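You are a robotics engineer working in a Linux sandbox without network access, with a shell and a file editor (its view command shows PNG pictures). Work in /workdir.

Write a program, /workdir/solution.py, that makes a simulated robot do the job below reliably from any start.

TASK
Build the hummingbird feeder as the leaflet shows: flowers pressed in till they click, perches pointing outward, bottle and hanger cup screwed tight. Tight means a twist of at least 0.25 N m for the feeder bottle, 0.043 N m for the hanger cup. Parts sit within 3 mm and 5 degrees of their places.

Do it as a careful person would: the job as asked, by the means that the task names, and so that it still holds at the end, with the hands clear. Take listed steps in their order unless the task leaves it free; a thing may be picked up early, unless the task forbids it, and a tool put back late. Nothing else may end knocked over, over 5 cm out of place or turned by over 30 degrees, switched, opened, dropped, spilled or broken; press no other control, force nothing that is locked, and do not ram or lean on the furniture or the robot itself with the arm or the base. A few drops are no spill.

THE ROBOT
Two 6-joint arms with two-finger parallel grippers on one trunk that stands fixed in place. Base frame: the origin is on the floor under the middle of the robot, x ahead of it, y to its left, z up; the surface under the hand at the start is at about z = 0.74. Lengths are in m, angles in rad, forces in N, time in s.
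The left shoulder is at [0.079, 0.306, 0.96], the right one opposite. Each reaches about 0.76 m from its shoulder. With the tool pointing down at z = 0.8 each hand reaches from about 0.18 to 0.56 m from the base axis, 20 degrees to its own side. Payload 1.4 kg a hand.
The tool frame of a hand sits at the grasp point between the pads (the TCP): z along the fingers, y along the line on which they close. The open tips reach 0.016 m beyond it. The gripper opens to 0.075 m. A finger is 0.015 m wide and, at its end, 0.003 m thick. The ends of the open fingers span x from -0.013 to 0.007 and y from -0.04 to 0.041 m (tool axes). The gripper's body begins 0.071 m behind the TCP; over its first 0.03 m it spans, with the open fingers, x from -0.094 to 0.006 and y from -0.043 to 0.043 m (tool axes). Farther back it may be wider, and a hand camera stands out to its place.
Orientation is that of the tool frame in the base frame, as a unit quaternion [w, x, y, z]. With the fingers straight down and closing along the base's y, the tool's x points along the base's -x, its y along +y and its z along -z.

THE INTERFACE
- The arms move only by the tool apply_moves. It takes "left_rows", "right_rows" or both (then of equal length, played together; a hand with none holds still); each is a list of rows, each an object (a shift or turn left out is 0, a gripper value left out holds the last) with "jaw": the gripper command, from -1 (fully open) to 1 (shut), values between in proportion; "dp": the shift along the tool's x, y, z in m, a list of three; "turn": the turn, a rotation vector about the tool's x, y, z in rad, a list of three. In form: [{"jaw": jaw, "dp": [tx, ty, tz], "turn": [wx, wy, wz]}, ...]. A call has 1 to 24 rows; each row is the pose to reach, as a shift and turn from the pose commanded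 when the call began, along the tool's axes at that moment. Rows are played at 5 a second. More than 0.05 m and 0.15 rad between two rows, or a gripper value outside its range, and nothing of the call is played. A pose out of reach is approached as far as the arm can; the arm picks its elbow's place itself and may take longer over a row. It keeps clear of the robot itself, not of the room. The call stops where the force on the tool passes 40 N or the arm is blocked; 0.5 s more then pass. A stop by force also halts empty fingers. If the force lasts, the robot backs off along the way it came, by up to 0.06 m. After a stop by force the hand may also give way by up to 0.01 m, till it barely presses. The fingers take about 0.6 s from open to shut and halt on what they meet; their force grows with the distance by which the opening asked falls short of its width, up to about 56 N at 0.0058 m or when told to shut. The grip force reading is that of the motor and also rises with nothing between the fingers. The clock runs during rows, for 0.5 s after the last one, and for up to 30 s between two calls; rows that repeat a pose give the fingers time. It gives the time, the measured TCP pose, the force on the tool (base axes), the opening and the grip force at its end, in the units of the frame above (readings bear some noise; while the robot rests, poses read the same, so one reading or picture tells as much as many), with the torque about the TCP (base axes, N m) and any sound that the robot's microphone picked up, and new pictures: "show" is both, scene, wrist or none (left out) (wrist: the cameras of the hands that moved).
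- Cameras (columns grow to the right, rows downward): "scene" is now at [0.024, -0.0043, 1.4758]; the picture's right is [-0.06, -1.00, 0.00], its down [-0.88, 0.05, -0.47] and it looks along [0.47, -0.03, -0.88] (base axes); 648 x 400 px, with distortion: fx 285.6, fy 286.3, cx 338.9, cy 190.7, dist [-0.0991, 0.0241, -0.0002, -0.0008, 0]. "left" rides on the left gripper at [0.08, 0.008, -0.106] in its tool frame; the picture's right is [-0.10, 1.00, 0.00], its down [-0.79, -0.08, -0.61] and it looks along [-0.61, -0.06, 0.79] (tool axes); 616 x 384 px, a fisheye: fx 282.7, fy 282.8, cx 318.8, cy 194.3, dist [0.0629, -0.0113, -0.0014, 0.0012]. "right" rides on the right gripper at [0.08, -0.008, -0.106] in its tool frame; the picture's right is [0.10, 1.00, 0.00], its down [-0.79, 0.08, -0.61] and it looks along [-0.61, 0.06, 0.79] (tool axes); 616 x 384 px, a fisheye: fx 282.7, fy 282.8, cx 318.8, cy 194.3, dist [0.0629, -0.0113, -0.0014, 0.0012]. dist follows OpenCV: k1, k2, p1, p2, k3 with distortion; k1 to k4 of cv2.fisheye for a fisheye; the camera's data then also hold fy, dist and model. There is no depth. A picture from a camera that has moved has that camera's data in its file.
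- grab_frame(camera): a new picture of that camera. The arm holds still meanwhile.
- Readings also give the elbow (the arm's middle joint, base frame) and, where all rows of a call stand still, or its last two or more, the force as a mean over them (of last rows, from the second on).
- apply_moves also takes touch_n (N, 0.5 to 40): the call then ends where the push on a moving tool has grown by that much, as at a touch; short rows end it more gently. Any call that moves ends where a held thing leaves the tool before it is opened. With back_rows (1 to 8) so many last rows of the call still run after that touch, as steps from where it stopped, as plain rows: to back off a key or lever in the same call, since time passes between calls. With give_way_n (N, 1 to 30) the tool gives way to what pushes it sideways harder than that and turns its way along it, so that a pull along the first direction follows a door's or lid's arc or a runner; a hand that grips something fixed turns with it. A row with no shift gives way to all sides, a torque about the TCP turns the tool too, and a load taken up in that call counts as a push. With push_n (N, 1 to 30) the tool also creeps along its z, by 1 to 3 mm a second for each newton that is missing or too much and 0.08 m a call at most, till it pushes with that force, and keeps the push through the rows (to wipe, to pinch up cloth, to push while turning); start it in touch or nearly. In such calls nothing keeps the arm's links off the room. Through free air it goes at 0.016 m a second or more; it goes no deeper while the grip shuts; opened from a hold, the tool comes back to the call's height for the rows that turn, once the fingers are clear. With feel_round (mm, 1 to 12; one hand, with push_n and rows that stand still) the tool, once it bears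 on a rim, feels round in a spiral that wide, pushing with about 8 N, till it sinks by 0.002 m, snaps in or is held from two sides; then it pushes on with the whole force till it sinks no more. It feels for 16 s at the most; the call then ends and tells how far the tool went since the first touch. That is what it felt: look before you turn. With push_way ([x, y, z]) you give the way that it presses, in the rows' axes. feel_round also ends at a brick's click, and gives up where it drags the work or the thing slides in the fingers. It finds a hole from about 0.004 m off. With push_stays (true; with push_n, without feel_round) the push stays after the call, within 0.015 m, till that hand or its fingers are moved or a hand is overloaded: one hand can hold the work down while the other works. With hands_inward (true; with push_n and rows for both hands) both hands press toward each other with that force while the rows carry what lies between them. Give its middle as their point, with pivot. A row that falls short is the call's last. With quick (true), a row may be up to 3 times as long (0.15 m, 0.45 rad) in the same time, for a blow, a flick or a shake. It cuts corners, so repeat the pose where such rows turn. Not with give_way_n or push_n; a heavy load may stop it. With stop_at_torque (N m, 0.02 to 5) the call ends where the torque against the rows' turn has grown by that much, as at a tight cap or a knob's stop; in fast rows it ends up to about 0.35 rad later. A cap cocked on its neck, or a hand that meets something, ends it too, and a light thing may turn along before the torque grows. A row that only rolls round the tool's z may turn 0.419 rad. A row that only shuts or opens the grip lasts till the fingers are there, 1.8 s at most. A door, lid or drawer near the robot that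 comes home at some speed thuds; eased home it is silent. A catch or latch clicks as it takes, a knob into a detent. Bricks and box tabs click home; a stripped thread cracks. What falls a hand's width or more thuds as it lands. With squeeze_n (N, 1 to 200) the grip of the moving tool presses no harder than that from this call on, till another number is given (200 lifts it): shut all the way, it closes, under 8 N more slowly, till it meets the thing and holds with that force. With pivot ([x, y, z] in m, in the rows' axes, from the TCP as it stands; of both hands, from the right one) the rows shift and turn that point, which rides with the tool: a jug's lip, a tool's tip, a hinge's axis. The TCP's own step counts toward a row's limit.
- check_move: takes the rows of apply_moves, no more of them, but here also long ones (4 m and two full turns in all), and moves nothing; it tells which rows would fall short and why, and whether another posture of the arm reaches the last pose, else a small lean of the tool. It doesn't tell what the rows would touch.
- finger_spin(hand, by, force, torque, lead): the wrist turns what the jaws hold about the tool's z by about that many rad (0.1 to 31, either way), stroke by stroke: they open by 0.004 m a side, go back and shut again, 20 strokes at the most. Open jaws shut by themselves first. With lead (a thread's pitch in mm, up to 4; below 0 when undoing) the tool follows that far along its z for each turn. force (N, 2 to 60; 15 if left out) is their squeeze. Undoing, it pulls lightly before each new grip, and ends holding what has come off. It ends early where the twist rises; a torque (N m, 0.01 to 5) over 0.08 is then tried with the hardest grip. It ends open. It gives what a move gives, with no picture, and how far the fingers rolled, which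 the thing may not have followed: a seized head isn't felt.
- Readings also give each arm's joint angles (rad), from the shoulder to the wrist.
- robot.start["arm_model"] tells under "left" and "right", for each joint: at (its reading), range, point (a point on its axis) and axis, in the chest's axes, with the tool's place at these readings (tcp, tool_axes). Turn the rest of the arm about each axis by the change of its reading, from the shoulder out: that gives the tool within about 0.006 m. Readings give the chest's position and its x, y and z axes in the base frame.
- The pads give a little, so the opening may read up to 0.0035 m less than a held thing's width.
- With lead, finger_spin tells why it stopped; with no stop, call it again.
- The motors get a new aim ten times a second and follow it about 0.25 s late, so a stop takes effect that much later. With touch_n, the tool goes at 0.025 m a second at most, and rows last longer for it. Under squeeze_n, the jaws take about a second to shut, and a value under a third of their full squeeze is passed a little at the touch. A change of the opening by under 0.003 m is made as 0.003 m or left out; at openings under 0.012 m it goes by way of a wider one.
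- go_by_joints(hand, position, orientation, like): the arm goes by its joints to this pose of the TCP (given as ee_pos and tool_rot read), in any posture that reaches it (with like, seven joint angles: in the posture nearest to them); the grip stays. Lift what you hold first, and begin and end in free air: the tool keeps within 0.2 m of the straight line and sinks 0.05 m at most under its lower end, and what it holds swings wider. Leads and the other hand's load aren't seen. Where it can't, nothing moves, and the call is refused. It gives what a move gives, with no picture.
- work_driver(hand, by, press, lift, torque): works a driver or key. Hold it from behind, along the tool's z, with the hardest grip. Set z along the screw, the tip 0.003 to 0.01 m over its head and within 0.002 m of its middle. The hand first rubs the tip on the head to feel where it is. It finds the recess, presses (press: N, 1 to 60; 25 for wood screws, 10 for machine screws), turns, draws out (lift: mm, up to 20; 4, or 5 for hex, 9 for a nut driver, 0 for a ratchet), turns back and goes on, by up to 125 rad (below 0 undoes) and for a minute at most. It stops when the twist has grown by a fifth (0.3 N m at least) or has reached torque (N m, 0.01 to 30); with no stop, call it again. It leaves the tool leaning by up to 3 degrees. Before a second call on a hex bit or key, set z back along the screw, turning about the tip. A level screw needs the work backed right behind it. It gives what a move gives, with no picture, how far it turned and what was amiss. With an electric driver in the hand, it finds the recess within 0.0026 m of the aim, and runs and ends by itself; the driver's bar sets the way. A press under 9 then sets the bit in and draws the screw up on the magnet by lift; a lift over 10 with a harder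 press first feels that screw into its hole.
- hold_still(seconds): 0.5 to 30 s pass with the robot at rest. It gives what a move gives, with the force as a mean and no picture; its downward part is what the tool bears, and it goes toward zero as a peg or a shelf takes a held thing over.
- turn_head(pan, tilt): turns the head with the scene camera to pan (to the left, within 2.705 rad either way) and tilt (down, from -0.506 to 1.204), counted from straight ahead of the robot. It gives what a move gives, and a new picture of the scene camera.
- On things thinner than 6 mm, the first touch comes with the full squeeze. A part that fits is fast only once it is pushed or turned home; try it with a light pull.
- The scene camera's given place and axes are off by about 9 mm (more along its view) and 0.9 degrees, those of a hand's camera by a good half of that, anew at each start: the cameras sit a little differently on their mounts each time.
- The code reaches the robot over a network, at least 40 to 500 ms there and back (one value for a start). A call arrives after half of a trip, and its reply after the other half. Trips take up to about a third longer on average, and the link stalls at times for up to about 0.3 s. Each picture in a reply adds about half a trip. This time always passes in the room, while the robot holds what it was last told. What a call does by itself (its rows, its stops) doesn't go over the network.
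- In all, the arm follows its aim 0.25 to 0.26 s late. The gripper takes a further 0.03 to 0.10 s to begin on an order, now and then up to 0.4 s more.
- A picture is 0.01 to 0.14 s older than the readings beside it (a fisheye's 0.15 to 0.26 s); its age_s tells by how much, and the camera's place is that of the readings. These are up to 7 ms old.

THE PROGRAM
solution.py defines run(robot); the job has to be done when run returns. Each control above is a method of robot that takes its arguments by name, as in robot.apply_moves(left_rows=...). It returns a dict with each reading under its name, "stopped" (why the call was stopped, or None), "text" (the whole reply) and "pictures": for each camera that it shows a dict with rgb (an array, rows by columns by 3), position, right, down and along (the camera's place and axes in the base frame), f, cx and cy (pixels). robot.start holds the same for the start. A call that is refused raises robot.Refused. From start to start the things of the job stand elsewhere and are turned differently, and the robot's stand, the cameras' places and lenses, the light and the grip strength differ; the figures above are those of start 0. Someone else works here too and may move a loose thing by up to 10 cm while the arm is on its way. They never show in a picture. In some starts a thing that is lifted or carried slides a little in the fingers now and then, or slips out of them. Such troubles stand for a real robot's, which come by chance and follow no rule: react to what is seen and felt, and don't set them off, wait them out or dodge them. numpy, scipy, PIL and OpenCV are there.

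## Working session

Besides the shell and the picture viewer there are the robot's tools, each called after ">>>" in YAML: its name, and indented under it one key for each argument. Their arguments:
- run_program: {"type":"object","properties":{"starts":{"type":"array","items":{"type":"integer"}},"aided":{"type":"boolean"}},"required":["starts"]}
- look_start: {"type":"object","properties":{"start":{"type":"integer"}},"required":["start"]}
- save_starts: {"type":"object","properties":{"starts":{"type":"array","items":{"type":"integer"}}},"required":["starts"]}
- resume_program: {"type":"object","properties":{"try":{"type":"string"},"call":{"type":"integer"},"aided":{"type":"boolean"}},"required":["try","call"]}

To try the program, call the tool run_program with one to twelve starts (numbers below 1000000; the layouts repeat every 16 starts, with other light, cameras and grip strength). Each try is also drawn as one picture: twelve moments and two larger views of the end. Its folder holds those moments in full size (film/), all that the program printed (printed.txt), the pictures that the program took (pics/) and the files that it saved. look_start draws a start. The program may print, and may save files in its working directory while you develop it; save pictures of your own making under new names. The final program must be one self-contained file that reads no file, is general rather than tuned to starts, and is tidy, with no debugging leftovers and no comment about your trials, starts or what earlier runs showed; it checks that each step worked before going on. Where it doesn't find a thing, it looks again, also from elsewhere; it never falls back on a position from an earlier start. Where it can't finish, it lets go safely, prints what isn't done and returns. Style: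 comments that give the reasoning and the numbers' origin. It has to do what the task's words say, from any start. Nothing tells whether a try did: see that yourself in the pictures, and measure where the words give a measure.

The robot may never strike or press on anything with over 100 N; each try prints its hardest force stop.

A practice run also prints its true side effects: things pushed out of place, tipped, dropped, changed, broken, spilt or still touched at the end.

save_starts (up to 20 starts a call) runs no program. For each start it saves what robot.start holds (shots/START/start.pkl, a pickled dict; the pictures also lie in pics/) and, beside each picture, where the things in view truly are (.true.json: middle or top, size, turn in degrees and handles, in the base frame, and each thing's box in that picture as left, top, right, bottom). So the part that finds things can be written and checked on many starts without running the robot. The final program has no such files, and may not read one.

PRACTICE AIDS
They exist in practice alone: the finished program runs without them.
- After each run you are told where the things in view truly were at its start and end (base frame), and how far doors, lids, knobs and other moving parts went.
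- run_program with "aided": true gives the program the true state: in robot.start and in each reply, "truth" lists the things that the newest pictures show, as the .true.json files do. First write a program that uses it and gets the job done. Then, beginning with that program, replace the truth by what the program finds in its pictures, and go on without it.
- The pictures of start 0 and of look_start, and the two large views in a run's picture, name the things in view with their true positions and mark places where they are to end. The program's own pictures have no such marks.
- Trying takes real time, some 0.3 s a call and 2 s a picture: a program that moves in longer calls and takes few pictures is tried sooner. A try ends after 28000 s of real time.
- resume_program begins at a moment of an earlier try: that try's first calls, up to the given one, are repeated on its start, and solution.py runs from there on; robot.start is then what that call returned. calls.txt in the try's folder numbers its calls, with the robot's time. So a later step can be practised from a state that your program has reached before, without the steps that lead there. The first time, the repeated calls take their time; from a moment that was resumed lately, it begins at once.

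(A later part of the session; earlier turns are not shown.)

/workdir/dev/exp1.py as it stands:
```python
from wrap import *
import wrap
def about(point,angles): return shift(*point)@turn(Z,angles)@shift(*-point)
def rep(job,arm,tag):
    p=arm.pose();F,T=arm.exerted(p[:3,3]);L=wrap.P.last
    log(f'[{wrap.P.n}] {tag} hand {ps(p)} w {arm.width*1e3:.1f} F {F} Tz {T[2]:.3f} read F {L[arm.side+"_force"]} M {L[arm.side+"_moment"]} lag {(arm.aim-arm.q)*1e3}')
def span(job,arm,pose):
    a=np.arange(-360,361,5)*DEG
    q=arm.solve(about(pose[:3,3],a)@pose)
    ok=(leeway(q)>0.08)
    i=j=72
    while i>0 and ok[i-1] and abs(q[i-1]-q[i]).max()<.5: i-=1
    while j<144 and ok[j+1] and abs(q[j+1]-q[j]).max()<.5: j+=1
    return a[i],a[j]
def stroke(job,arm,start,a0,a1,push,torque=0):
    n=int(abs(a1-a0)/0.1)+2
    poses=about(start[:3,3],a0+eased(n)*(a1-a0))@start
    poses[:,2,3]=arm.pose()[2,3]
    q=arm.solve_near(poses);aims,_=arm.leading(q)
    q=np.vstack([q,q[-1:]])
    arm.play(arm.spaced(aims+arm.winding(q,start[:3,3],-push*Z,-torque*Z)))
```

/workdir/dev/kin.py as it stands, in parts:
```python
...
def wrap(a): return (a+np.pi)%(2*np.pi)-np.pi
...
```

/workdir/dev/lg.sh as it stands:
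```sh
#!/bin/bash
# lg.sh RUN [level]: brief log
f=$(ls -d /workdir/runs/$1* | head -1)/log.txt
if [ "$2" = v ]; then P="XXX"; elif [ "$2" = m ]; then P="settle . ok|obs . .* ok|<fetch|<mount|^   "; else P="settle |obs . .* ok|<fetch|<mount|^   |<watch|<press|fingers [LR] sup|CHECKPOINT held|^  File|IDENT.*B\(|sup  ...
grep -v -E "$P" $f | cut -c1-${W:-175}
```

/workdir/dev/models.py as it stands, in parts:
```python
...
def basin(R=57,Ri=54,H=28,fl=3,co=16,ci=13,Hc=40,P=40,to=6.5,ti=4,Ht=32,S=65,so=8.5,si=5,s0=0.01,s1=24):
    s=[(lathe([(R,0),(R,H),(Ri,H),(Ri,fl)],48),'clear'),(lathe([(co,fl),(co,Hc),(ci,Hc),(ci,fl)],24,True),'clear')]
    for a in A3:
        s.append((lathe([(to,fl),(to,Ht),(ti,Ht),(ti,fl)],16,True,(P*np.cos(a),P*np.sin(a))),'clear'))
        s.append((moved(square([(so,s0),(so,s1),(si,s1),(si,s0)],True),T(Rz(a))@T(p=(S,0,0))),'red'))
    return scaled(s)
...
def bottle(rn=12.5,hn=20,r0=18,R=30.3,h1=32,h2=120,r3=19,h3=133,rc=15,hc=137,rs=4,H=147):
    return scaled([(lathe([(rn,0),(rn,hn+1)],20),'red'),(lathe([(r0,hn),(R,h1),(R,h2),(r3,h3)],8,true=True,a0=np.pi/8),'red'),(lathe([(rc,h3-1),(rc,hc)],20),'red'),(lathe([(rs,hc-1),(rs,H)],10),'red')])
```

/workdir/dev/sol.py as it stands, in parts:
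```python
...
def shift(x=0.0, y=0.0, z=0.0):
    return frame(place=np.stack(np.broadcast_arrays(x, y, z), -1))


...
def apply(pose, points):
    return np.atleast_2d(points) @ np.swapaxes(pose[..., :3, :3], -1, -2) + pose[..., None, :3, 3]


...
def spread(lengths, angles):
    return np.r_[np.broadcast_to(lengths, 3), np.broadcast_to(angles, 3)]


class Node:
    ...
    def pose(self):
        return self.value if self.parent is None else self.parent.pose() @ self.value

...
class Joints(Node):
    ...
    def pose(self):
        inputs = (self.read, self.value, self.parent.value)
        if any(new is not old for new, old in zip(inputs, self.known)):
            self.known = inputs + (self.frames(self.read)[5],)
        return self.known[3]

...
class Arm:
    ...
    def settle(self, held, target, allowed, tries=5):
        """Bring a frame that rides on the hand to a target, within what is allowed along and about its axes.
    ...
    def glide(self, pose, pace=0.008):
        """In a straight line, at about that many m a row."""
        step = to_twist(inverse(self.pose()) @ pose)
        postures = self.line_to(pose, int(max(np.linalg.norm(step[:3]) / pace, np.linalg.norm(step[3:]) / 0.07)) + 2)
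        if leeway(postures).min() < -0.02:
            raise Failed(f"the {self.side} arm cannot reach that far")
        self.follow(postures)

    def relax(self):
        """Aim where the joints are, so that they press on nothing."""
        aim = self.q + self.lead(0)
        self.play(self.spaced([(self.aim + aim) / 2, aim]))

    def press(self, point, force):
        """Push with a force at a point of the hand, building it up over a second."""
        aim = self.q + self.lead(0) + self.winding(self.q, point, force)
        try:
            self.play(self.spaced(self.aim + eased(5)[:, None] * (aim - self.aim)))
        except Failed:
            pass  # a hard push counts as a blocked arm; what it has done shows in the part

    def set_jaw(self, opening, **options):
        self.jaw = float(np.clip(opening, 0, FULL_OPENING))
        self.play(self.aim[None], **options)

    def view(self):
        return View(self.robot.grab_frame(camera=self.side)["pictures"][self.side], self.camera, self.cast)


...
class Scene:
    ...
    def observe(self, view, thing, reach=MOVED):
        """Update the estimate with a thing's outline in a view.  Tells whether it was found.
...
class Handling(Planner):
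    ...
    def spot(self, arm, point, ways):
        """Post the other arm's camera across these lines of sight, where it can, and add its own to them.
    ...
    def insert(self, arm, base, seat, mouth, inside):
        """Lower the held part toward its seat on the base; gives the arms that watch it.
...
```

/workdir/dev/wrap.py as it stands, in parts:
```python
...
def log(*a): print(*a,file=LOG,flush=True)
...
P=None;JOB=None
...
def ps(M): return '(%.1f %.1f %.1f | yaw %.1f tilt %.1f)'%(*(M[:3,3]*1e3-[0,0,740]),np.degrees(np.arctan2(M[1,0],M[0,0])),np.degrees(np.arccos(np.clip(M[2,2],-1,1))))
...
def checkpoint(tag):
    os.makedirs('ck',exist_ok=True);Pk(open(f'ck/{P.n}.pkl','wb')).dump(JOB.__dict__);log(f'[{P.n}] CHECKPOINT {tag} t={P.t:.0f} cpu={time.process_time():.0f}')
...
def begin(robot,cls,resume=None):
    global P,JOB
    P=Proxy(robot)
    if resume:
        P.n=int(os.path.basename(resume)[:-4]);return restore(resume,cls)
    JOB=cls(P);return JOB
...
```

```bash
cd /workdir/tmp/m; W=230 /workdir/dev/lg.sh 025 v | grep -v -E "settle . ok 0|<press"
```

```text
span [-15. 215.] [ 0.764  0.618  1.372  1.129  1.529 -1.658]
[872] relax hand (379.2 33.8 148.0 | yaw 41.0 tilt 178.3) w 55.3 F [-0.943  1.378 -0.406] Tz -0.072 read F [-1.5, 0.4, 0.4] M [-0.05, -0.11, -0.04] lag [-1.536 -2.009  1.615 -4.703  2.317 -1.112]
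[873] press hand (378.8 33.4 146.8 | yaw 41.0 tilt 178.1) w 55.3 F [ 0.093  0.238 -5.201] Tz 0.000 read F [-2.1, 0.2, 3.8] M [-0.03, -0.28, -0.02] lag [ -0.978  25.718  16.008  -1.431 -19.699  -0.212]
[874] obs R basin ok sup 0.87 n 537 rel [-0.0 -0.0 -0.0 mm -0.0 0.0 0.0 deg] own 0.0 0.4s
basin (377.4 32.8 0.9 | yaw -49.2 tilt 0.8)
[881] regrip a 180 hand (379.2 33.9 146.8 | yaw -138.9 tilt 178.0) w 55.5 F [-1.534  1.218 -0.171] Tz 0.070 read F [-0.1, 1.4, -0.2] M [0.05, 0.05, 0.0] lag [-0.696 -3.699  1.238 -3.527  1.794 -0.788]
[881] CHECKPOINT regrip t=1664 cpu=8
[882] press hand (379.4 34.4 145.6 | yaw -138.9 tilt 178.0) w 55.5 F [-0.516  0.179 -5.327] Tz 0.018 read F [-0.8, -0.7, 4.7] M [0.17, 0.19, 0.01] lag [ 1.074 25.32  16.582 -1.764 21.716 -0.78 ]
[883] a 150 hand (380.1 33.9 145.3 | yaw -168.8 tilt 178.5) w 55.5 F [ 4.294 -4.143 -4.695] Tz -0.315 read F [-1.5, 2.5, 4.1] M [-0.23, -0.1, 0.0] lag [  6.759  35.627  10.798 -11.248  12.829 -10.269]
[884] a 120 hand (380.5 33.9 144.9 | yaw 161.4 tilt 178.3) w 55.3 F [ 2.546 -3.452 -5.13 ] Tz -0.238 read F [-1.7, 2.1, 5.8] M [0.08, -0.05, 0.04] lag [  8.854  34.     12.498 -19.385   6.276 -12.068]
[885] a 90 hand (380.4 33.3 144.8 | yaw 131.4 tilt 178.1) w 55.3 F [ 0.029 -1.467 -6.025] Tz -0.162 read F [1.1, 0.2, 7.9] M [0.09, -0.1, 0.04] lag [  8.241  32.345  15.988 -21.562  -3.656 -12.163]
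[886] a 60 hand (380.3 32.7 144.6 | yaw 101.6 tilt 177.9) w 55.3 F [-13.573  10.693  -9.564] Tz -0.483 read F [0.3, 0.9, 5.5] M [-0.18, -0.07, -0.03] lag [  8.453  12.296  31.579 -28.104  -1.426 -15.756]
[887] a 30 hand (379.9 32.7 144.1 | yaw 71.4 tilt 178.0) w 55.3 F [-13.188  11.387  -9.386] Tz -0.691 read F [1.1, -0.4, 4.8] M [-0.12, 0.11, 0.04] lag [  6.986  10.203  34.129 -22.621  -4.16  -12.699]
[888] a 0 hand (379.4 32.8 143.6 | yaw 41.0 tilt 178.2) w 55.3 F [-7.782  6.547 -7.3  ] Tz -0.462 read F [1.1, -1.5, 5.6] M [0.15, 0.24, 0.04] lag [ 5.632 14.518 27.987 -6.918 -8.549 -7.763]
[889] obs R basin ok sup 0.71 0.83 n 528 rel [0.8 -0.4 -0.8 mm 0.3 -0.4 -0.9 deg] own 1.2 0.8s
basin (377.8 32.0 0.1 | yaw -50.1 tilt 0.3)
[895] settle l ok 1 [2.2 0.1 -0.1 mm 0.0 0.4 -0.1 deg] -> [0.1 0.0 0.4 mm -0.0 -0.2 -0.1 deg]
[897] regrip a 180 hand (380.4 34.0 143.5 | yaw -139.2 tilt 178.5) w 55.3 F [-2.73  1.57 -0.48] Tz 0.129 read F [-0.9, 0.3, 0.5] M [0.05, 0.02, 0.03] lag [ 1.094 -4.435  3.021 -2.803 -1.054  0.586]
[897] CHECKPOINT regrip t=1700 cpu=9
[898] press hand (380.9 34.3 142.7 | yaw -139.2 tilt 178.3) w 55.3 F [ 0.845 -0.219 -5.08 ] Tz -0.027 read F [1.7, -0.4, 6.3] M [0.09, 0.1, 0.0] lag [-1.283 27.219 15.148 -0.587 20.879 -0.203]
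[899] a 150 hand (381.5 33.7 142.5 | yaw -168.9 tilt 178.6) w 55.3 F [-4.486  2.054 -7.695] Tz 0.047 read F [-0.8, 0.5, 5.7] M [-0.27, -0.25, 0.06] lag [  6.376  28.444  23.794 -18.358   8.637  -8.36 ]
[900] a 120 hand (381.3 33.6 142.0 | yaw 161.3 tilt 178.3) w 55.3 F [ 3.76  -4.053 -4.756] Tz -0.240 read F [-0.6, 1.1, 5.3] M [0.06, -0.17, 0.07] lag [  7.291  35.15   11.356 -14.658   1.074 -11.295]
[901] a 90 hand (380.7 32.5 141.3 | yaw 131.4 tilt 178.3) w 55.3 F [-3.241  1.78  -7.04 ] Tz -0.168 read F [-0.9, 1.9, 5.1] M [-0.11, -0.15, 0.04] lag [  6.095  28.59   20.333 -21.722  -6.962 -14.277]
[902] a 60 hand (380.2 32.2 141.3 | yaw 101.3 tilt 177.9) w 55.3 F [-9.466  7.449 -8.012] Tz -0.357 read F [1.0, -1.3, 5.5] M [0.15, 0.26, 0.03] lag [  6.335  15.887  26.34  -22.72   -3.639 -12.297]
[903] a 30 hand (380.3 32.4 140.9 | yaw 71.3 tilt 178.1) w 55.3 F [-11.412   9.663  -8.544] Tz -0.613 read F [1.1, -0.2, 5.9] M [-0.13, 0.06, 0.04] lag [  7.023  12.022  31.474 -18.37   -4.791 -12.441]
[904] a 0 hand (379.5 32.5 140.6 | yaw 41.2 tilt 178.3) w 55.3 F [-6.726  5.518 -6.923] Tz -0.437 read F [2.1, -1.5, 5.5] M [0.1, 0.32, 0.07] lag [  5.975  16.364  26.543  -3.777  -6.9   -11.163]
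[905] obs R basin ok sup 0.85 n 532 rel [-0.3 0.3 -0.2 mm 0.1 -0.0 -0.2 deg] own 0.4 0.4s
basin (377.8 32.4 -0.1 | yaw -50.3 tilt 0.3)
[911] settle l ok 1 [1.5 1.2 -0.1 mm 0.1 0.3 -0.2 deg] -> [-0.4 -0.4 0.2 mm 0.5 -0.2 -0.2 deg]
[913] regrip a 180 hand (380.0 33.5 141.5 | yaw -139.3 tilt 178.7) w 55.3 F [-3.688  2.034 -1.352] Tz 0.174 read F [-0.1, 0.9, -0.1] M [-0.04, 0.02, 0.0] lag [ 1.913 -2.352  6.14  -4.83   0.255  1.021]
[913] CHECKPOINT regrip t=1734 cpu=9
[914] press hand (380.5 33.9 140.6 | yaw -139.2 tilt 178.6) w 55.3 F [-0.559  0.617 -5.486] Tz 0.031 read F [0.9, -0.2, 5.3] M [0.04, 0.11, -0.02] lag [-0.715 25.67  17.026 -3.511 21.004 -0.593]
[915] a 150 hand (380.2 33.8 140.1 | yaw -168.8 tilt 178.8) w 55.3 F [-1.367  0.343 -6.72 ] Tz -0.094 read F [-0.9, 1.5, 5.7] M [0.1, -0.03, 0.04] lag [  4.692  30.49   19.178 -18.966   7.274 -12.269]
[916] a 120 hand (380.3 34.2 139.7 | yaw 161.3 tilt 178.5) w 55.3 F [ 6.56  -5.828 -3.996] Tz -0.292 read F [-0.4, -0.8, 5.5] M [0.37, 0.07, 0.01] lag [  5.779  37.36    7.488 -15.995  -1.977 -12.35 ]
[917] a 90 hand (380.4 33.5 139.0 | yaw 131.2 tilt 178.6) w 55.3 F [-1.507  0.433 -6.496] Tz -0.142 read F [-1.9, 1.9, 3.6] M [-0.04, -0.26, 0.1] lag [  5.398  29.897  17.871 -23.349 -11.94  -11.733]
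[918] a 60 hand (380.0 33.0 139.2 | yaw 101.1 tilt 178.2) w 55.3 F [-7.503  5.909 -7.351] Tz -0.302 read F [2.1, -1.3, 5.9] M [0.18, 0.23, 0.03] lag [  5.205  17.523  23.55  -23.731 -18.527 -10.225]
[919] a 30 hand (380.5 33.0 138.8 | yaw 71.5 tilt 178.4) w 55.3 F [-8.066  6.673 -7.215] Tz -0.510 read F [-0.5, -0.1, 6.8] M [-0.14, -0.08, 0.04] lag [  6.559  14.99   26.02  -13.907  -9.353 -15.47 ]
[920] a 0 hand (380.5 33.0 138.3 | yaw 41.6 tilt 178.5) w 55.3 F [-7.167  5.794 -6.769] Tz -0.520 read F [0.5, 1.0, 5.4] M [-0.27, -0.09, 0.04] lag [  7.239  15.172  26.907  -1.223  -9.866 -16.817]
[921] obs R basin ok sup 0.80 n 516 rel [-0.1 0.1 -0.1 mm -0.0 0.0 -0.1 deg] own 0.2 0.4s
basin (377.9 32.5 -0.1 | yaw -50.4 tilt 0.3)
[930] settle l ok 4 [1.5 -0.4 -0.0 mm 0.1 0.3 0.3 deg] -> [0.6 0.7 -0.0 mm -0.2 -0.1 -0.1 deg]
[932] regrip a 180 hand (380.5 33.8 139.0 | yaw -139.1 tilt 178.3) w 55.5 F [-1.605  1.044 -0.294] Tz 0.078 read F [-1.3, 0.8, 0.1] M [0.03, -0.01, 0.0] lag [ 0.125 -2.868  1.661 -3.966  0.585  0.214]
[932] CHECKPOINT regrip t=1773 cpu=10
```

```bash
cat > /workdir/solution.py <<'E'
import sys; sys.path.insert(0,'/workdir/dev')
from exp1 import *
def run(robot):
    job=begin(robot,Job,'/workdir/runs/025_start11/ck/932.pkl')
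    try:
        arm=job.left;spot=job.right
        start=about(arm.pose()[:3,3],-np.pi)@arm.pose();lo,hi=span(job,arm,start);log('span',np.degrees([lo,hi]),arm.q)
        a=np.pi;y0=None
        for k in range(5):
            arm.press(arm.pose()[:3,3],-6*Z);rep(job,arm,'press')
            while a-15*DEG>-0.01:
                stroke(job,arm,start,a,a-15*DEG,6);a-=15*DEG;rep(job,arm,'a %.0f'%np.degrees(a))
                if abs(wrap.P.last['left_moment'][2])>0.11 or round(np.degrees(a))%90==0:
                    v=spot.view();job.observe(v,job.basin);log('basin',ps(job.basin.pose()))
                    p=job.basin.pose();y=np.arctan2(p[1,0],p[0,0]);y0=y if y0 is None else y0
                    if abs(y-y0)>20*DEG: checkpoint('turned');return
            arm.relax();arm.set_jaw(0.072)
            n=np.pi
            stroke(job,arm,start,a,a+n,0);a+=n
            tgt=about(start[:3,3],a)@start;tgt[2,3]=arm.pose()[2,3]
            arm.settle(np.eye(4),tgt,FOR_GRIP)
            arm.relax();arm.set_jaw(0,squeeze_n=45);rep(job,arm,'regrip a %.0f'%np.degrees(a))
            checkpoint('regrip')
    except Exception:
        log(traceback.format_exc()); print('EXC')
E
```

```text
(no output)
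```

>>> resume_program:
  try: "025_start11"
  call: 932

```text
start 11: the program ran to its end; ended at 1877 s after 57 calls; force stops 0; side effects: hb bottle is still touched; picture: runs/026_start11/film.png
truly, at the start (base frame, m): feeder basin middle [0.425, 0.039, 0.76], turned -79.0 degrees; feeder cover middle [0.338, 0.229, 0.749], turned 70.0 degrees; feeder perch middle [0.464, -0.422, 0.747], turned -174.0 degrees; feeder perch middle [0.42, -0.168, 0.765], turned 72.0 degrees; feeder perch middle [0.231, -0.102, 0.747], turned 139.0 degrees; feeder flower middle [0.365, 0.338, 0.752], turned 27.0 degrees; feeder flower middle [0.307, 0.109, 0.752], turned 20.0 degrees; feeder flower middle [0.276, 0.053, 0.752], turned 66.0 degrees; feeder bottle middle [0.252, -0.2, 0.768], turned -107.0 degrees; hanger cup middle [0.296, -0.292, 0.763], turned -121.0 degrees; bottle rack middle [0.33, -0.16, 0.755], turned -90.0 degrees; perch board middle [0.454, -0.233, 0.755], turned -89.0 degrees; water filter leaflet middle [0.631, -0.19, 0.873], turned 90.0 degrees; flower board middle [0.46, 0.29, 0.752], turned -90.0 degrees; feeder leaflet middle [0.638, 0.257, 0.873], turned -90.0 degrees
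truly, at the end (base frame, m): feeder basin middle [0.388, 0.04, 0.76], turned -115.0 degrees; feeder cover middle [0.396, 0.036, 0.775], turned 5.0 degrees; feeder perch middle [0.403, -0.045, 0.761], turned -85.0 degrees; feeder perch middle [0.462, 0.083, 0.761], turned 35.0 degrees; feeder perch middle [0.322, 0.07, 0.761], turned 155.0 degrees; feeder flower middle [0.428, 0.059, 0.772], turned 125.0 degrees; feeder flower middle [0.359, 0.053, 0.772], turned 6.0 degrees; feeder flower middle [0.399, -0.004, 0.772], turned -143.0 degrees; feeder bottle middle [0.396, 0.036, 0.837], turned -93.0 degrees; hanger cup middle [0.296, -0.292, 0.763], turned -121.0 degrees; bottle rack middle [0.33, -0.16, 0.755], turned -90.0 degrees; perch board middle [0.454, -0.233, 0.755], turned -89.0 degrees; water filter leaflet middle [0.631, -0.19, 0.873], turned 90.0 degrees; flower board middle [0.46, 0.29, 0.752], turned -90.0 degrees; feeder leaflet middle [0.638, 0.257, 0.873], turned -90.0 degrees; filter base middle [0.815, 0.03, 0.765], turned 90.0 degrees
```

```bash
cd /workdir/tmp/m; W=230 /workdir/dev/lg.sh 026 v | grep -v -E "settle . ok|<press|obs R" | sed -E 's/ F \[[^]]*\] Tz [-0-9.]+//; s/hand //'
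```

```text
span [-15. 215.] [0.574 0.632 1.385 1.05  1.548 1.294]
[933] press (380.7 34.1 138.3 | yaw -139.1 tilt 178.3) w 55.5 read F [0.9, 0.0, 4.8] M [0.03, 0.04, -0.01] lag [ 0.996 26.128 16.898 -2.953 23.196 -0.094]
[934] a 165 (381.0 33.6 138.1 | yaw -154.4 tilt 178.6) w 55.5 read F [-1.0, 1.2, 4.8] M [-0.27, -0.29, 0.03] lag [  5.081  32.116  17.902 -11.104  13.877  -3.071]
[935] a 150 (380.6 34.2 137.6 | yaw -168.4 tilt 178.4) w 55.5 read F [-1.0, 0.7, 5.3] M [0.28, 0.13, 0.03] lag [  6.436  41.135   1.304  -5.364  10.073 -18.026]
[936] a 135 (380.8 34.2 137.5 | yaw 176.0 tilt 178.6) w 55.5 read F [-0.8, 0.8, 6.0] M [0.08, -0.15, 0.06] lag [  7.156  32.672  16.134 -22.408   8.816  -7.176]
[937] a 120 (381.0 34.1 137.4 | yaw 161.3 tilt 178.7) w 55.5 read F [-3.5, 2.0, 4.8] M [-0.06, -0.2, 0.04] lag [  7.793  26.158  26.16  -34.292   3.723 -11.856]
[938] a 105 (380.9 34.2 137.4 | yaw 146.1 tilt 178.5) w 55.5 read F [-3.1, 1.2, 4.3] M [0.05, -0.11, 0.01] lag [  7.13   32.544  16.591 -27.783  -2.958  -8.568]
[939] a 90 (381.0 33.8 136.9 | yaw 131.4 tilt 178.5) w 55.5 read F [-1.5, 1.9, 5.6] M [-0.03, -0.16, 0.03] lag [  6.576  30.215  17.624 -27.043 -10.198 -14.779]
basin (377.9 32.7 -0.1 | yaw -50.5 tilt 0.3)
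[941] a 75 (380.9 33.7 137.3 | yaw 116.2 tilt 178.2) w 55.5 read F [2.4, -1.0, 6.4] M [0.17, 0.2, 0.03] lag [  6.901  14.624  28.253 -29.868 -13.312 -11.408]
[942] a 60 (381.5 34.0 137.0 | yaw 101.3 tilt 178.4) w 55.3 read F [1.3, -0.3, 6.1] M [-0.09, -0.16, 0.06] lag [  7.082   7.61   37.339 -36.918  -4.99  -12.627]
[943] a 45 (381.4 33.7 136.7 | yaw 86.5 tilt 178.3) w 55.3 read F [-0.4, -0.4, 5.0] M [-0.12, -0.16, 0.08] lag [  7.019   8.985  35.5   -30.749 -13.314 -15.584]
[944] a 30 (380.7 34.1 136.4 | yaw 71.1 tilt 178.5) w 55.3 read F [0.6, -1.1, 3.5] M [0.15, 0.28, 0.03] lag [  5.806  20.214  17.524 -12.533 -12.876 -10.465]
[945] a 15 (381.6 33.3 136.3 | yaw 56.8 tilt 178.4) w 55.3 read F [0.4, 0.4, 5.2] M [-0.33, -0.22, 0.05] lag [  6.731   9.61   35.93  -17.663 -14.187 -21.858]
[946] a -0 (381.5 33.4 136.1 | yaw 41.5 tilt 178.4) w 55.3 read F [0.4, 0.3, 6.2] M [-0.35, -0.17, 0.06] lag [  6.459  12.753  31.191  -7.653 -14.721 -16.38 ]
basin (379.5 33.6 -0.1 | yaw -52.6 tilt 0.1)
[958] regrip a 180 (380.7 33.3 135.2 | yaw -139.2 tilt 178.8) w 55.3 read F [0.9, -0.4, 0.6] M [-0.06, 0.03, -0.05] lag [-1.257 -2.567  1.011 -3.213 -1.066  0.41 ]
[958] CHECKPOINT regrip t=1821 cpu=9
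[959] press (381.0 33.9 134.2 | yaw -139.2 tilt 178.8) w 55.3 read F [0.5, -1.7, 5.7] M [0.07, 0.11, 0.01] lag [ 3.846 26.063 15.536 -3.16  23.602  0.211]
[960] a 165 (380.1 33.9 133.5 | yaw -153.6 tilt 178.8) w 55.3 read F [-0.7, -0.2, 6.5] M [0.3, 0.19, 0.02] lag [  7.078  32.977  13.552 -12.061  18.948 -15.133]
[961] a 150 (380.1 34.2 133.3 | yaw -168.7 tilt 178.8) w 55.3 read F [-1.5, 1.2, 5.4] M [0.06, -0.1, 0.08] lag [  5.65   33.199  15.117 -19.796  10.252 -13.5  ]
[962] a 135 (380.2 34.5 133.2 | yaw 176.0 tilt 178.8) w 55.3 read F [-1.1, 0.7, 5.2] M [0.09, -0.1, 0.03] lag [  5.847  32.68   15.675 -24.598   6.155  -7.661]
[963] a 120 (380.3 34.8 133.1 | yaw 161.5 tilt 178.8) w 55.3 read F [-0.3, -0.7, 5.5] M [0.38, 0.03, 0.03] lag [  7.024  33.985  13.293 -26.807   0.09  -15.411]
[964] a 105 (380.7 34.8 133.3 | yaw 146.3 tilt 178.8) w 55.3 read F [0.1, 0.7, 6.4] M [0.05, -0.26, 0.08] lag [  6.89   29.755  21.663 -34.707  -6.58  -12.022]
[965] a 90 (380.7 34.7 132.9 | yaw 131.4 tilt 178.7) w 55.3 read F [-0.7, 1.9, 5.5] M [0.1, -0.17, 0.06] lag [  6.436  32.219  13.902 -26.73  -13.654 -14.834]
basin (379.6 33.4 0.0 | yaw -52.7 tilt 0.2)
[967] a 75 (380.8 34.6 132.9 | yaw 116.3 tilt 178.4) w 55.3 read F [1.3, -0.2, 4.8] M [0.11, 0.14, 0.05] lag [  6.906  15.298  25.173 -28.848 -17.552 -12.864]
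[968] a 60 (381.3 34.5 132.7 | yaw 101.4 tilt 178.4) w 55.3 read F [-0.1, -0.3, 5.9] M [-0.03, -0.31, 0.05] lag [  7.72   14.584  26.132 -28.62  -17.389 -14.291]
[969] a 45 (381.4 34.4 132.4 | yaw 86.7 tilt 178.6) w 55.3 read F [0.9, 0.3, 6.1] M [-0.2, -0.26, 0.05] lag [  6.559  11.619  30.567 -27.406 -18.673 -20.089]
[970] a 30 (382.2 34.3 132.4 | yaw 71.6 tilt 178.5) w 55.3 read F [-0.1, 0.6, 6.4] M [-0.24, -0.31, 0.04] lag [  7.717  10.938  33.154 -22.561 -16.101 -17.364]
[971] a 15 (382.2 34.1 131.9 | yaw 56.4 tilt 178.7) w 55.3 read F [0.6, 0.2, 6.0] M [-0.27, -0.25, 0.07] lag [  7.487  14.849  25.657  -8.728 -17.782 -14.843]
[972] a -0 (382.5 33.7 131.8 | yaw 41.4 tilt 178.9) w 55.3 read F [0.3, 0.0, 4.9] M [-0.22, 0.09, 0.08] lag [  7.127  16.66   24.528   1.068 -19.082 -14.672]
basin (379.7 33.4 0.1 | yaw -52.8 tilt 0.2)
[983] regrip a 180 (381.2 33.8 132.2 | yaw -139.4 tilt 178.3) w 55.5 read F [-1.1, -0.1, -0.2] M [0.07, 0.06, 0.01] lag [ 1.845 -2.834  0.173 -0.552  0.893  0.712]
[983] CHECKPOINT regrip t=1867 cpu=10
[984] press (381.5 34.3 131.3 | yaw -139.4 tilt 178.3) w 55.5 read F [0.9, -1.3, 6.8] M [0.17, 0.17, -0.04] lag [ 0.83  26.24  16.414 -2.651 21.881 -0.986]
[985] a 165 (381.9 33.8 130.7 | yaw -153.6 tilt 178.5) w 55.5 read F [-1.8, 2.4, 4.9] M [-0.27, -0.19, 0.06] lag [  7.662  31.391  17.166  -9.264  15.344 -12.898]
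[986] a 150 (380.2 34.1 130.8 | yaw -168.2 tilt 178.6) w 55.5 read F [-1.4, 1.1, 5.3] M [0.0, 0.0, 0.14] lag [  7.964  36.407  10.35  -15.973  15.15  -19.557]
basin (379.1 33.3 0.2 | yaw -70.0 tilt 0.1)
[988] a 135 (379.2 34.3 130.7 | yaw 176.7 tilt 178.7) w 55.5 read F [-2.0, 0.4, 4.8] M [0.24, -0.02, 0.16] lag [  6.212  38.78    5.396 -19.149   8.809 -20.975]
basin (377.8 33.2 0.2 | yaw -85.0 tilt 0.2)
[989] CHECKPOINT turned t=1876 cpu=13
```

```bash
cd /workdir
cat > /workdir/solution.py <<'E'
import sys; sys.path.insert(0,'/workdir/dev')
from exp1 import *
def run(robot):
    job=begin(robot,Job,'/workdir/runs/026_start11/ck/989.pkl')
    try:
        arm=job.left;spot=job.right
        start=arm.pose();a=0
        for push in (12,12,18,18,18,25,25,32,32):
            arm.heard=''
            q=arm.q
            stroke(job,arm,start,a,a-0.5*DEG,push)
            stroke(job,arm,start,a-0.5*DEG,a-12*DEG,push);a-=12*DEG;rep(job,arm,'push %d a %.0f'%(push,np.degrees(a)))
            v=spot.view();job.observe(v,job.basin);log('basin',ps(job.basin.pose()))
            checkpoint('push')
    except Exception:
        log(traceback.format_exc()); print('EXC')
E
```

```text
(no output)
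```

>>> resume_program:
  try: "026_start11"
  call: 989

```text
start 11: the program ran to its end; ended at 1919 s after 27 calls; force stops 0; side effects: hb bottle is still touched; picture: runs/027_start11/film.png
truly, at the start (base frame, m): feeder basin middle [0.425, 0.039, 0.76], turned -79.0 degrees; feeder cover middle [0.338, 0.229, 0.749], turned 70.0 degrees; feeder perch middle [0.464, -0.422, 0.747], turned -174.0 degrees; feeder perch middle [0.42, -0.168, 0.765], turned 72.0 degrees; feeder perch middle [0.231, -0.102, 0.747], turned 139.0 degrees; feeder flower middle [0.365, 0.338, 0.752], turned 27.0 degrees; feeder flower middle [0.307, 0.109, 0.752], turned 20.0 degrees; feeder flower middle [0.276, 0.053, 0.752], turned 66.0 degrees; feeder bottle middle [0.252, -0.2, 0.768], turned -107.0 degrees; hanger cup middle [0.296, -0.292, 0.763], turned -121.0 degrees; bottle rack middle [0.33, -0.16, 0.755], turned -90.0 degrees; perch board middle [0.454, -0.233, 0.755], turned -89.0 degrees; water filter leaflet middle [0.631, -0.19, 0.873], turned 90.0 degrees; flower board middle [0.46, 0.29, 0.752], turned -90.0 degrees; feeder leaflet middle [0.638, 0.257, 0.873], turned -90.0 degrees
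truly, at the end (base frame, m): feeder basin middle [0.399, 0.057, 0.76], turned 158.0 degrees; feeder cover middle [0.396, 0.048, 0.775], turned -82.0 degrees; feeder perch middle [0.316, 0.037, 0.761], turned -171.0 degrees; feeder perch middle [0.447, -0.015, 0.761], turned -52.0 degrees; feeder perch middle [0.426, 0.124, 0.761], turned 68.0 degrees; feeder flower middle [0.421, 0.017, 0.772], turned 38.0 degrees; feeder flower middle [0.411, 0.086, 0.772], turned -81.0 degrees; feeder flower middle [0.356, 0.043, 0.772], turned 130.0 degrees; feeder bottle middle [0.396, 0.049, 0.837], turned 177.0 degrees; hanger cup middle [0.296, -0.292, 0.763], turned -121.0 degrees; bottle rack middle [0.33, -0.16, 0.755], turned -90.0 degrees; perch board middle [0.454, -0.233, 0.755], turned -89.0 degrees; water filter leaflet middle [0.631, -0.19, 0.873], turned 90.0 degrees; flower board middle [0.46, 0.29, 0.752], turned -90.0 degrees; feeder leaflet middle [0.638, 0.257, 0.873], turned -90.0 degrees; filter base middle [0.815, 0.03, 0.765], turned 90.0 degrees
```

```bash
cd /workdir/tmp/m; W=230 /workdir/dev/lg.sh 027 v | grep -v -E "settle . ok|<press|obs R|CHECKP" | sed -E 's/ F \[[^]]*\] Tz [-0-9.]+//; s/hand //'
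```

```text
[991] push 12 a -12 (378.5 35.0 129.9 | yaw 166.9 tilt 178.9) w 55.5 read F [0.6, -0.2, 12.3] M [0.22, 0.13, 0.29] lag [  9.636  66.527  25.393 -48.748  15.624 -41.347]
basin (377.1 34.1 0.2 | yaw -93.7 tilt 0.2)
[994] push 12 a -24 (377.5 34.8 129.6 | yaw 154.6 tilt 178.8) w 55.3 read F [-1.5, 2.1, 10.8] M [0.13, -0.11, 0.32] lag [  7.693  61.059  30.22  -57.839   6.67  -38.841]
basin (376.0 33.9 0.1 | yaw -105.5 tilt 0.1)
[997] push 18 a -36 (377.3 35.4 128.6 | yaw 144.1 tilt 178.7) w 55.3 read F [-1.4, -0.3, 17.9] M [0.16, -0.13, 0.48] lag [ 10.765  91.536  44.008 -84.709  -1.692 -61.872]
basin (375.8 35.1 -0.0 | yaw -114.8 tilt 0.1)
[1000] push 18 a -48 (375.8 36.9 128.8 | yaw 131.4 tilt 178.6) w 55.3 read F [-1.1, 0.4, 15.0] M [0.19, -0.14, 0.38] lag [  9.882  76.192  49.496 -81.147 -15.363 -51.732]
basin (374.3 37.1 -0.2 | yaw -127.0 tilt 0.2)
[1003] push 18 a -60 (375.0 38.0 129.0 | yaw 119.6 tilt 178.6) w 55.3 read F [0.9, -1.3, 17.6] M [0.25, 0.04, 0.43] lag [  9.15   78.953  48.635 -93.963 -27.369 -55.782]
basin (373.3 38.7 -0.3 | yaw -138.1 tilt 0.2)
[1006] push 25 a -72 (374.6 39.3 127.2 | yaw 108.9 tilt 178.3) w 55.3 read F [-2.1, 1.4, 22.1] M [0.11, -0.28, 0.62] lag [  12.114  112.382   67.319 -116.041  -52.691  -75.311]
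basin (373.3 40.9 -0.3 | yaw -148.8 tilt 0.1)
[1009] push 25 a -84 (375.4 42.0 126.9 | yaw 96.9 tilt 178.2) w 55.3 read F [1.0, -0.7, 23.6] M [0.16, 0.05, 0.63] lag [  13.014  110.308   70.645 -110.13   -77.781  -74.659]
basin (374.4 43.8 -0.1 | yaw -159.9 tilt 0.1)
[1012] push 32 a -96 (374.6 44.0 120.0 | yaw 86.0 tilt 177.5) w 55.1 read F [-1.0, 1.0, 29.2] M [0.13, -0.24, 0.76] lag [  16.556  139.523   92.738 -119.927 -109.282  -91.212]
basin (375.8 44.8 -0.1 | yaw -167.3 tilt 0.1)
[1015] push 32 a -108 (376.9 45.2 119.0 | yaw 74.3 tilt 177.5) w 54.5 read F [-1.1, 0.1, 29.7] M [0.04, -0.24, 0.73] lag [  14.735  138.301   99.211  -97.304 -139.09   -98.782]
basin (377.8 46.9 -0.2 | yaw -171.5 tilt 0.1)
```

```bash
cat > /workdir/solution.py <<'E'
import sys; sys.path.insert(0,'/workdir/dev')
from exp1 import *
def run(robot):
    job=begin(robot,Job,'/workdir/runs/025_start11/ck/881.pkl')
    try:
        arm=job.left;spot=job.right
        start=arm.pose();tol=spread((.3*MM,.3*MM,1*MM),.01)
        def look():
            v=spot.view();job.observe(v,job.basin);log('basin',ps(job.basin.pose()));return job.basin.pose()[:3,3]*[1,1,0]
        job.bottle.known=False
        b0=look();b=b0
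        neck=shift(z=.1128)
        for dx,dy in ((0,0),(2,0),(3,0),(4,0),(5.5,0),(0,3),(0,-4),(-3,0)):
            here=shift(*(b-b0))@start
            arm.glide(shift(z=.012)@arm.pose(),.005)
            t=shift(dx*MM,dy*MM,.008)@here
            arm.glide(t,.005);arm.settle(neck,t@neck,tol)
            for h in (6,4,2,0):
                t=shift(dx*MM,dy*MM,h*MM)@here
                arm.settle(neck,t@neck,FOR_FIT,2)
            log('off',dx,dy,'at',(apply(arm.pose(),np.array([0,0,.1128]))-apply(here,np.array([0,0,.1128])))*1e3)
            for f in (3,7):
                arm.press(apply(arm.pose(),np.array([0,0,.1128]))[0],-f*Z);log('   pressed',f,(apply(arm.pose(),np.array([0,0,.1128]))-apply(here,np.array([0,0,.1128])))*1e3)
            arm.relax()
            b=look()
    except Exception:
        log(traceback.format_exc()); print('EXC')
E
```

```text
(no output)
```

>>> resume_program:
  try: "025_start11"
  call: 881

```text
start 11: the program ran to its end; ended at 1894 s after 153 calls; force stops 0; side effects: hb bottle is still touched; picture: runs/028_start11/film.png
truly, at the start (base frame, m): feeder basin middle [0.425, 0.039, 0.76], turned -79.0 degrees; feeder cover middle [0.338, 0.229, 0.749], turned 70.0 degrees; feeder perch middle [0.464, -0.422, 0.747], turned -174.0 degrees; feeder perch middle [0.42, -0.168, 0.765], turned 72.0 degrees; feeder perch middle [0.231, -0.102, 0.747], turned 139.0 degrees; feeder flower middle [0.365, 0.338, 0.752], turned 27.0 degrees; feeder flower middle [0.307, 0.109, 0.752], turned 20.0 degrees; feeder flower middle [0.276, 0.053, 0.752], turned 66.0 degrees; feeder bottle middle [0.252, -0.2, 0.768], turned -107.0 degrees; hanger cup middle [0.296, -0.292, 0.763], turned -121.0 degrees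; bottle rack middle [0.33, -0.16, 0.755], turned -90.0 degrees; perch board middle [0.454, -0.233, 0.755], turned -89.0 degrees; water filter leaflet middle [0.631, -0.19, 0.873], turned 90.0 degrees; flower board middle [0.46, 0.29, 0.752], turned -90.0 degrees; feeder leaflet middle [0.638, 0.257, 0.873], turned -90.0 degrees
truly, at the end (base frame, m): feeder basin middle [0.405, 0.044, 0.76], turned -78.0 degrees; feeder cover middle [0.414, 0.046, 0.775], turned 42.0 degrees; feeder perch middle [0.467, -0.014, 0.761], turned -48.0 degrees; feeder perch middle [0.44, 0.122, 0.761], turned 71.0 degrees; feeder perch middle [0.335, 0.029, 0.761], turned -168.0 degrees; feeder flower middle [0.426, 0.084, 0.772], turned 162.0 degrees; feeder flower middle [0.375, 0.038, 0.772], turned 42.0 degrees; feeder flower middle [0.44, 0.016, 0.772], turned -107.0 degrees; feeder bottle middle [0.414, 0.046, 0.848], turned 128.0 degrees; hanger cup middle [0.296, -0.292, 0.763], turned -121.0 degrees; bottle rack middle [0.33, -0.16, 0.755], turned -90.0 degrees; perch board middle [0.454, -0.233, 0.755], turned -89.0 degrees; water filter leaflet middle [0.631, -0.19, 0.873], turned 90.0 degrees; flower board middle [0.46, 0.29, 0.752], turned -90.0 degrees; feeder leaflet middle [0.638, 0.257, 0.873], turned -90.0 degrees; filter base middle [0.815, 0.03, 0.765], turned 90.0 degrees
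```

```bash
cd /workdir/tmp/m; W=230 /workdir/dev/lg.sh 028 v | grep -v -E "settle |<press|obs R|CHECKP" | sed -E 's/ F \[[^]]*\] Tz [-0-9.]+//; s/hand //'
```

```text
basin (377.3 31.8 0.3 | yaw -48.9 tilt 0.3)
off 0 0 at [[0.356 1.316 0.636]]
   pressed 3 [[ 1.069  2.248 -0.104]]
   pressed 7 [[ 0.929  2.468 -0.671]]
basin (377.4 32.7 0.2 | yaw -49.0 tilt 0.2)
off 2 0 at [[3.559 0.347 0.764]]
   pressed 3 [[ 3.765  1.237 -0.179]]
   pressed 7 [[ 3.715  1.505 -0.879]]
basin (380.7 33.7 0.1 | yaw -49.2 tilt 0.1)
off 3 0 at [[3.404 0.816 0.448]]
   pressed 3 [[ 3.599  1.778 -0.273]]
   pressed 7 [[ 3.937  2.251 -0.956]]
basin (384.2 35.9 -0.1 | yaw -49.0 tilt 0.1)
off 4 0 at [[4.214 0.905 0.508]]
   pressed 3 [[ 4.231  2.121 -0.272]]
   pressed 7 [[ 4.04   3.008 -1.296]]
basin (388.0 38.2 -0.1 | yaw -49.2 tilt 0.1)
off 5.5 0 at [[6.369 0.712 0.531]]
   pressed 3 [[ 6.466  1.383 -0.19 ]]
   pressed 7 [[ 6.505  2.222 -1.22 ]]
basin (394.4 39.9 0.1 | yaw -49.0 tilt 0.1)
off 0 3 at [[0.715 3.201 0.264]]
   pressed 3 [[ 0.792  3.886 -0.405]]
   pressed 7 [[ 0.98   4.877 -1.192]]
basin (395.7 44.1 0.1 | yaw -48.7 tilt 0.2)
off 0 -4 at [[-0.284 -3.253  0.346]]
   pressed 3 [[ 0.239 -1.92  -0.362]]
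   pressed 7 [[ 0.465 -1.876 -1.048]]
basin (396.2 41.8 0.2 | yaw -48.7 tilt 0.3)
off -3 0 at [[-1.335  0.017  0.327]]
   pressed 3 [[-1.12   0.708 -0.32 ]]
   pressed 7 [[-0.957  1.359 -1.264]]
basin (396.2 42.2 0.2 | yaw -48.7 tilt 0.3)
```

```bash
cd /workdir/tmp/m; W=200 /workdir/dev/lg.sh 028 v | sed -n 1,45p | grep -v "<press"
```

```text
[882] obs R basin ok sup 0.66 0.77 n 593 rel [0.6 -0.8 -0.6 mm 0.4 -0.4 0.2 deg] own 1.1 0.8s
basin (377.3 31.8 0.3 | yaw -48.9 tilt 0.3)
[889] settle l NO 5 [2.1 -0.2 -1.9 mm 0.1 0.4 -0.3 deg] -> [0.3 -3.8 -2.6 mm 0.7 0.1 -0.1 deg]
[891] settle l NO 2 [0.3 -3.8 -0.6 mm 0.7 0.1 -0.1 deg] -> [0.6 -3.4 -2.4 mm 0.7 0.2 0.1 deg]
[893] settle l NO 2 [0.7 -3.4 -0.4 mm 0.7 0.2 0.1 deg] -> [1.0 -1.8 -1.7 mm 0.5 0.3 0.1 deg]
[895] settle l NO 2 [1.0 -1.7 0.3 mm 0.5 0.3 0.1 deg] -> [1.2 -0.6 -0.9 mm 0.3 0.3 0.0 deg]
[897] settle l NO 2 [1.3 -0.6 1.1 mm 0.3 0.3 0.0 deg] -> [1.2 -0.7 0.6 mm 0.4 0.2 0.1 deg]
off 0 0 at [[0.356 1.316 0.636]]
   pressed 3 [[ 1.069  2.248 -0.104]]
   pressed 7 [[ 0.929  2.468 -0.671]]
[901] obs R basin ok sup 0.76 0.79 n 594 rel [-0.5 0.5 -0.0 mm 0.1 0.0 -0.1 deg] own 0.8 0.8s
basin (377.4 32.7 0.2 | yaw -49.0 tilt 0.2)
[908] settle l NO 5 [1.4 -3.5 -3.6 mm 0.7 0.3 0.2 deg] -> [1.5 0.7 -0.7 mm 0.0 0.3 -0.5 deg]
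[910] settle l NO 2 [1.6 0.7 1.3 mm 0.0 0.3 -0.5 deg] -> [0.2 -2.5 -4.2 mm 0.9 -0.0 -0.2 deg]
[912] settle l NO 2 [0.2 -2.4 -2.2 mm 0.9 -0.0 -0.2 deg] -> [0.9 -1.4 -2.1 mm 0.8 0.1 -0.2 deg]
[914] settle l NO 2 [1.0 -1.4 -0.1 mm 0.8 0.1 -0.2 deg] -> [1.4 0.2 -1.2 mm 0.6 0.2 -0.1 deg]
[916] settle l NO 2 [1.4 0.2 0.8 mm 0.6 0.2 -0.1 deg] -> [1.4 0.8 0.7 mm 0.5 0.2 0.0 deg]
off 2 0 at [[3.559 0.347 0.764]]
   pressed 3 [[ 3.765  1.237 -0.179]]
   pressed 7 [[ 3.715  1.505 -0.879]]
[920] obs R basin ok sup 0.39 0.78 n 599 rel [1.4 3.3 -0.1 mm 0.3 0.1 -0.2 deg] own 3.5 0.9s
basin (380.7 33.7 0.1 | yaw -49.2 tilt 0.1)
[927] settle l NO 5 [1.2 -3.6 -5.5 mm 0.8 0.2 0.3 deg] -> [1.3 -2.8 -3.7 mm 0.6 0.3 0.1 deg]
[929] settle l NO 2 [1.3 -2.8 -1.7 mm 0.6 0.3 0.1 deg] -> [1.2 -1.3 -2.0 mm 0.4 0.3 0.1 deg]
[931] settle l NO 2 [1.3 -1.3 -0.0 mm 0.4 0.3 0.1 deg] -> [0.9 -0.6 -2.8 mm 0.4 0.3 0.1 deg]
[933] settle l NO 2 [1.0 -0.5 -0.8 mm 0.4 0.3 0.1 deg] -> [1.0 -0.8 -1.1 mm 0.5 0.3 0.1 deg]
[935] settle l NO 2 [1.1 -0.8 0.9 mm 0.5 0.3 0.1 deg] -> [0.9 -0.3 0.4 mm 0.5 0.2 0.0 deg]
off 3 0 at [[3.404 0.816 0.448]]
   pressed 3 [[ 3.599  1.778 -0.273]]
   pressed 7 [[ 3.937  2.251 -0.956]]
[939] obs R basin ok sup 0.38 0.78 n 599 rel [0.6 4.1 -0.2 mm 0.0 -0.0 0.2 deg] own 4.1 0.8s
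basin (384.2 35.9 -0.1 | yaw -49.0 tilt 0.1)
[946] settle l NO 5 [1.8 -3.7 -3.2 mm 0.6 0.3 -0.0 deg] -> [0.9 -1.4 -2.4 mm 0.4 0.1 0.1 deg]
[948] settle l NO 2 [1.0 -1.4 -0.4 mm 0.4 0.1 0.1 deg] -> [0.6 -2.5 -3.5 mm 0.6 0.0 -0.1 deg]
[950] settle l NO 2 [0.7 -2.4 -1.5 mm 0.6 0.0 -0.1 deg] -> [1.1 -0.1 -1.7 mm 0.2 0.2 -0.0 deg]
[952] settle l NO 2 [1.1 -0.1 0.3 mm 0.2 0.2 -0.0 deg] -> [0.8 -1.1 -1.1 mm 0.4 0.1 -0.0 deg]
[954] settle l NO 2 [0.9 -1.0 0.9 mm 0.4 0.1 -0.0 deg] -> [0.8 -0.5 0.5 mm 0.4 0.0 0.0 deg]
off 4 0 at [[4.214 0.905 0.508]]
```

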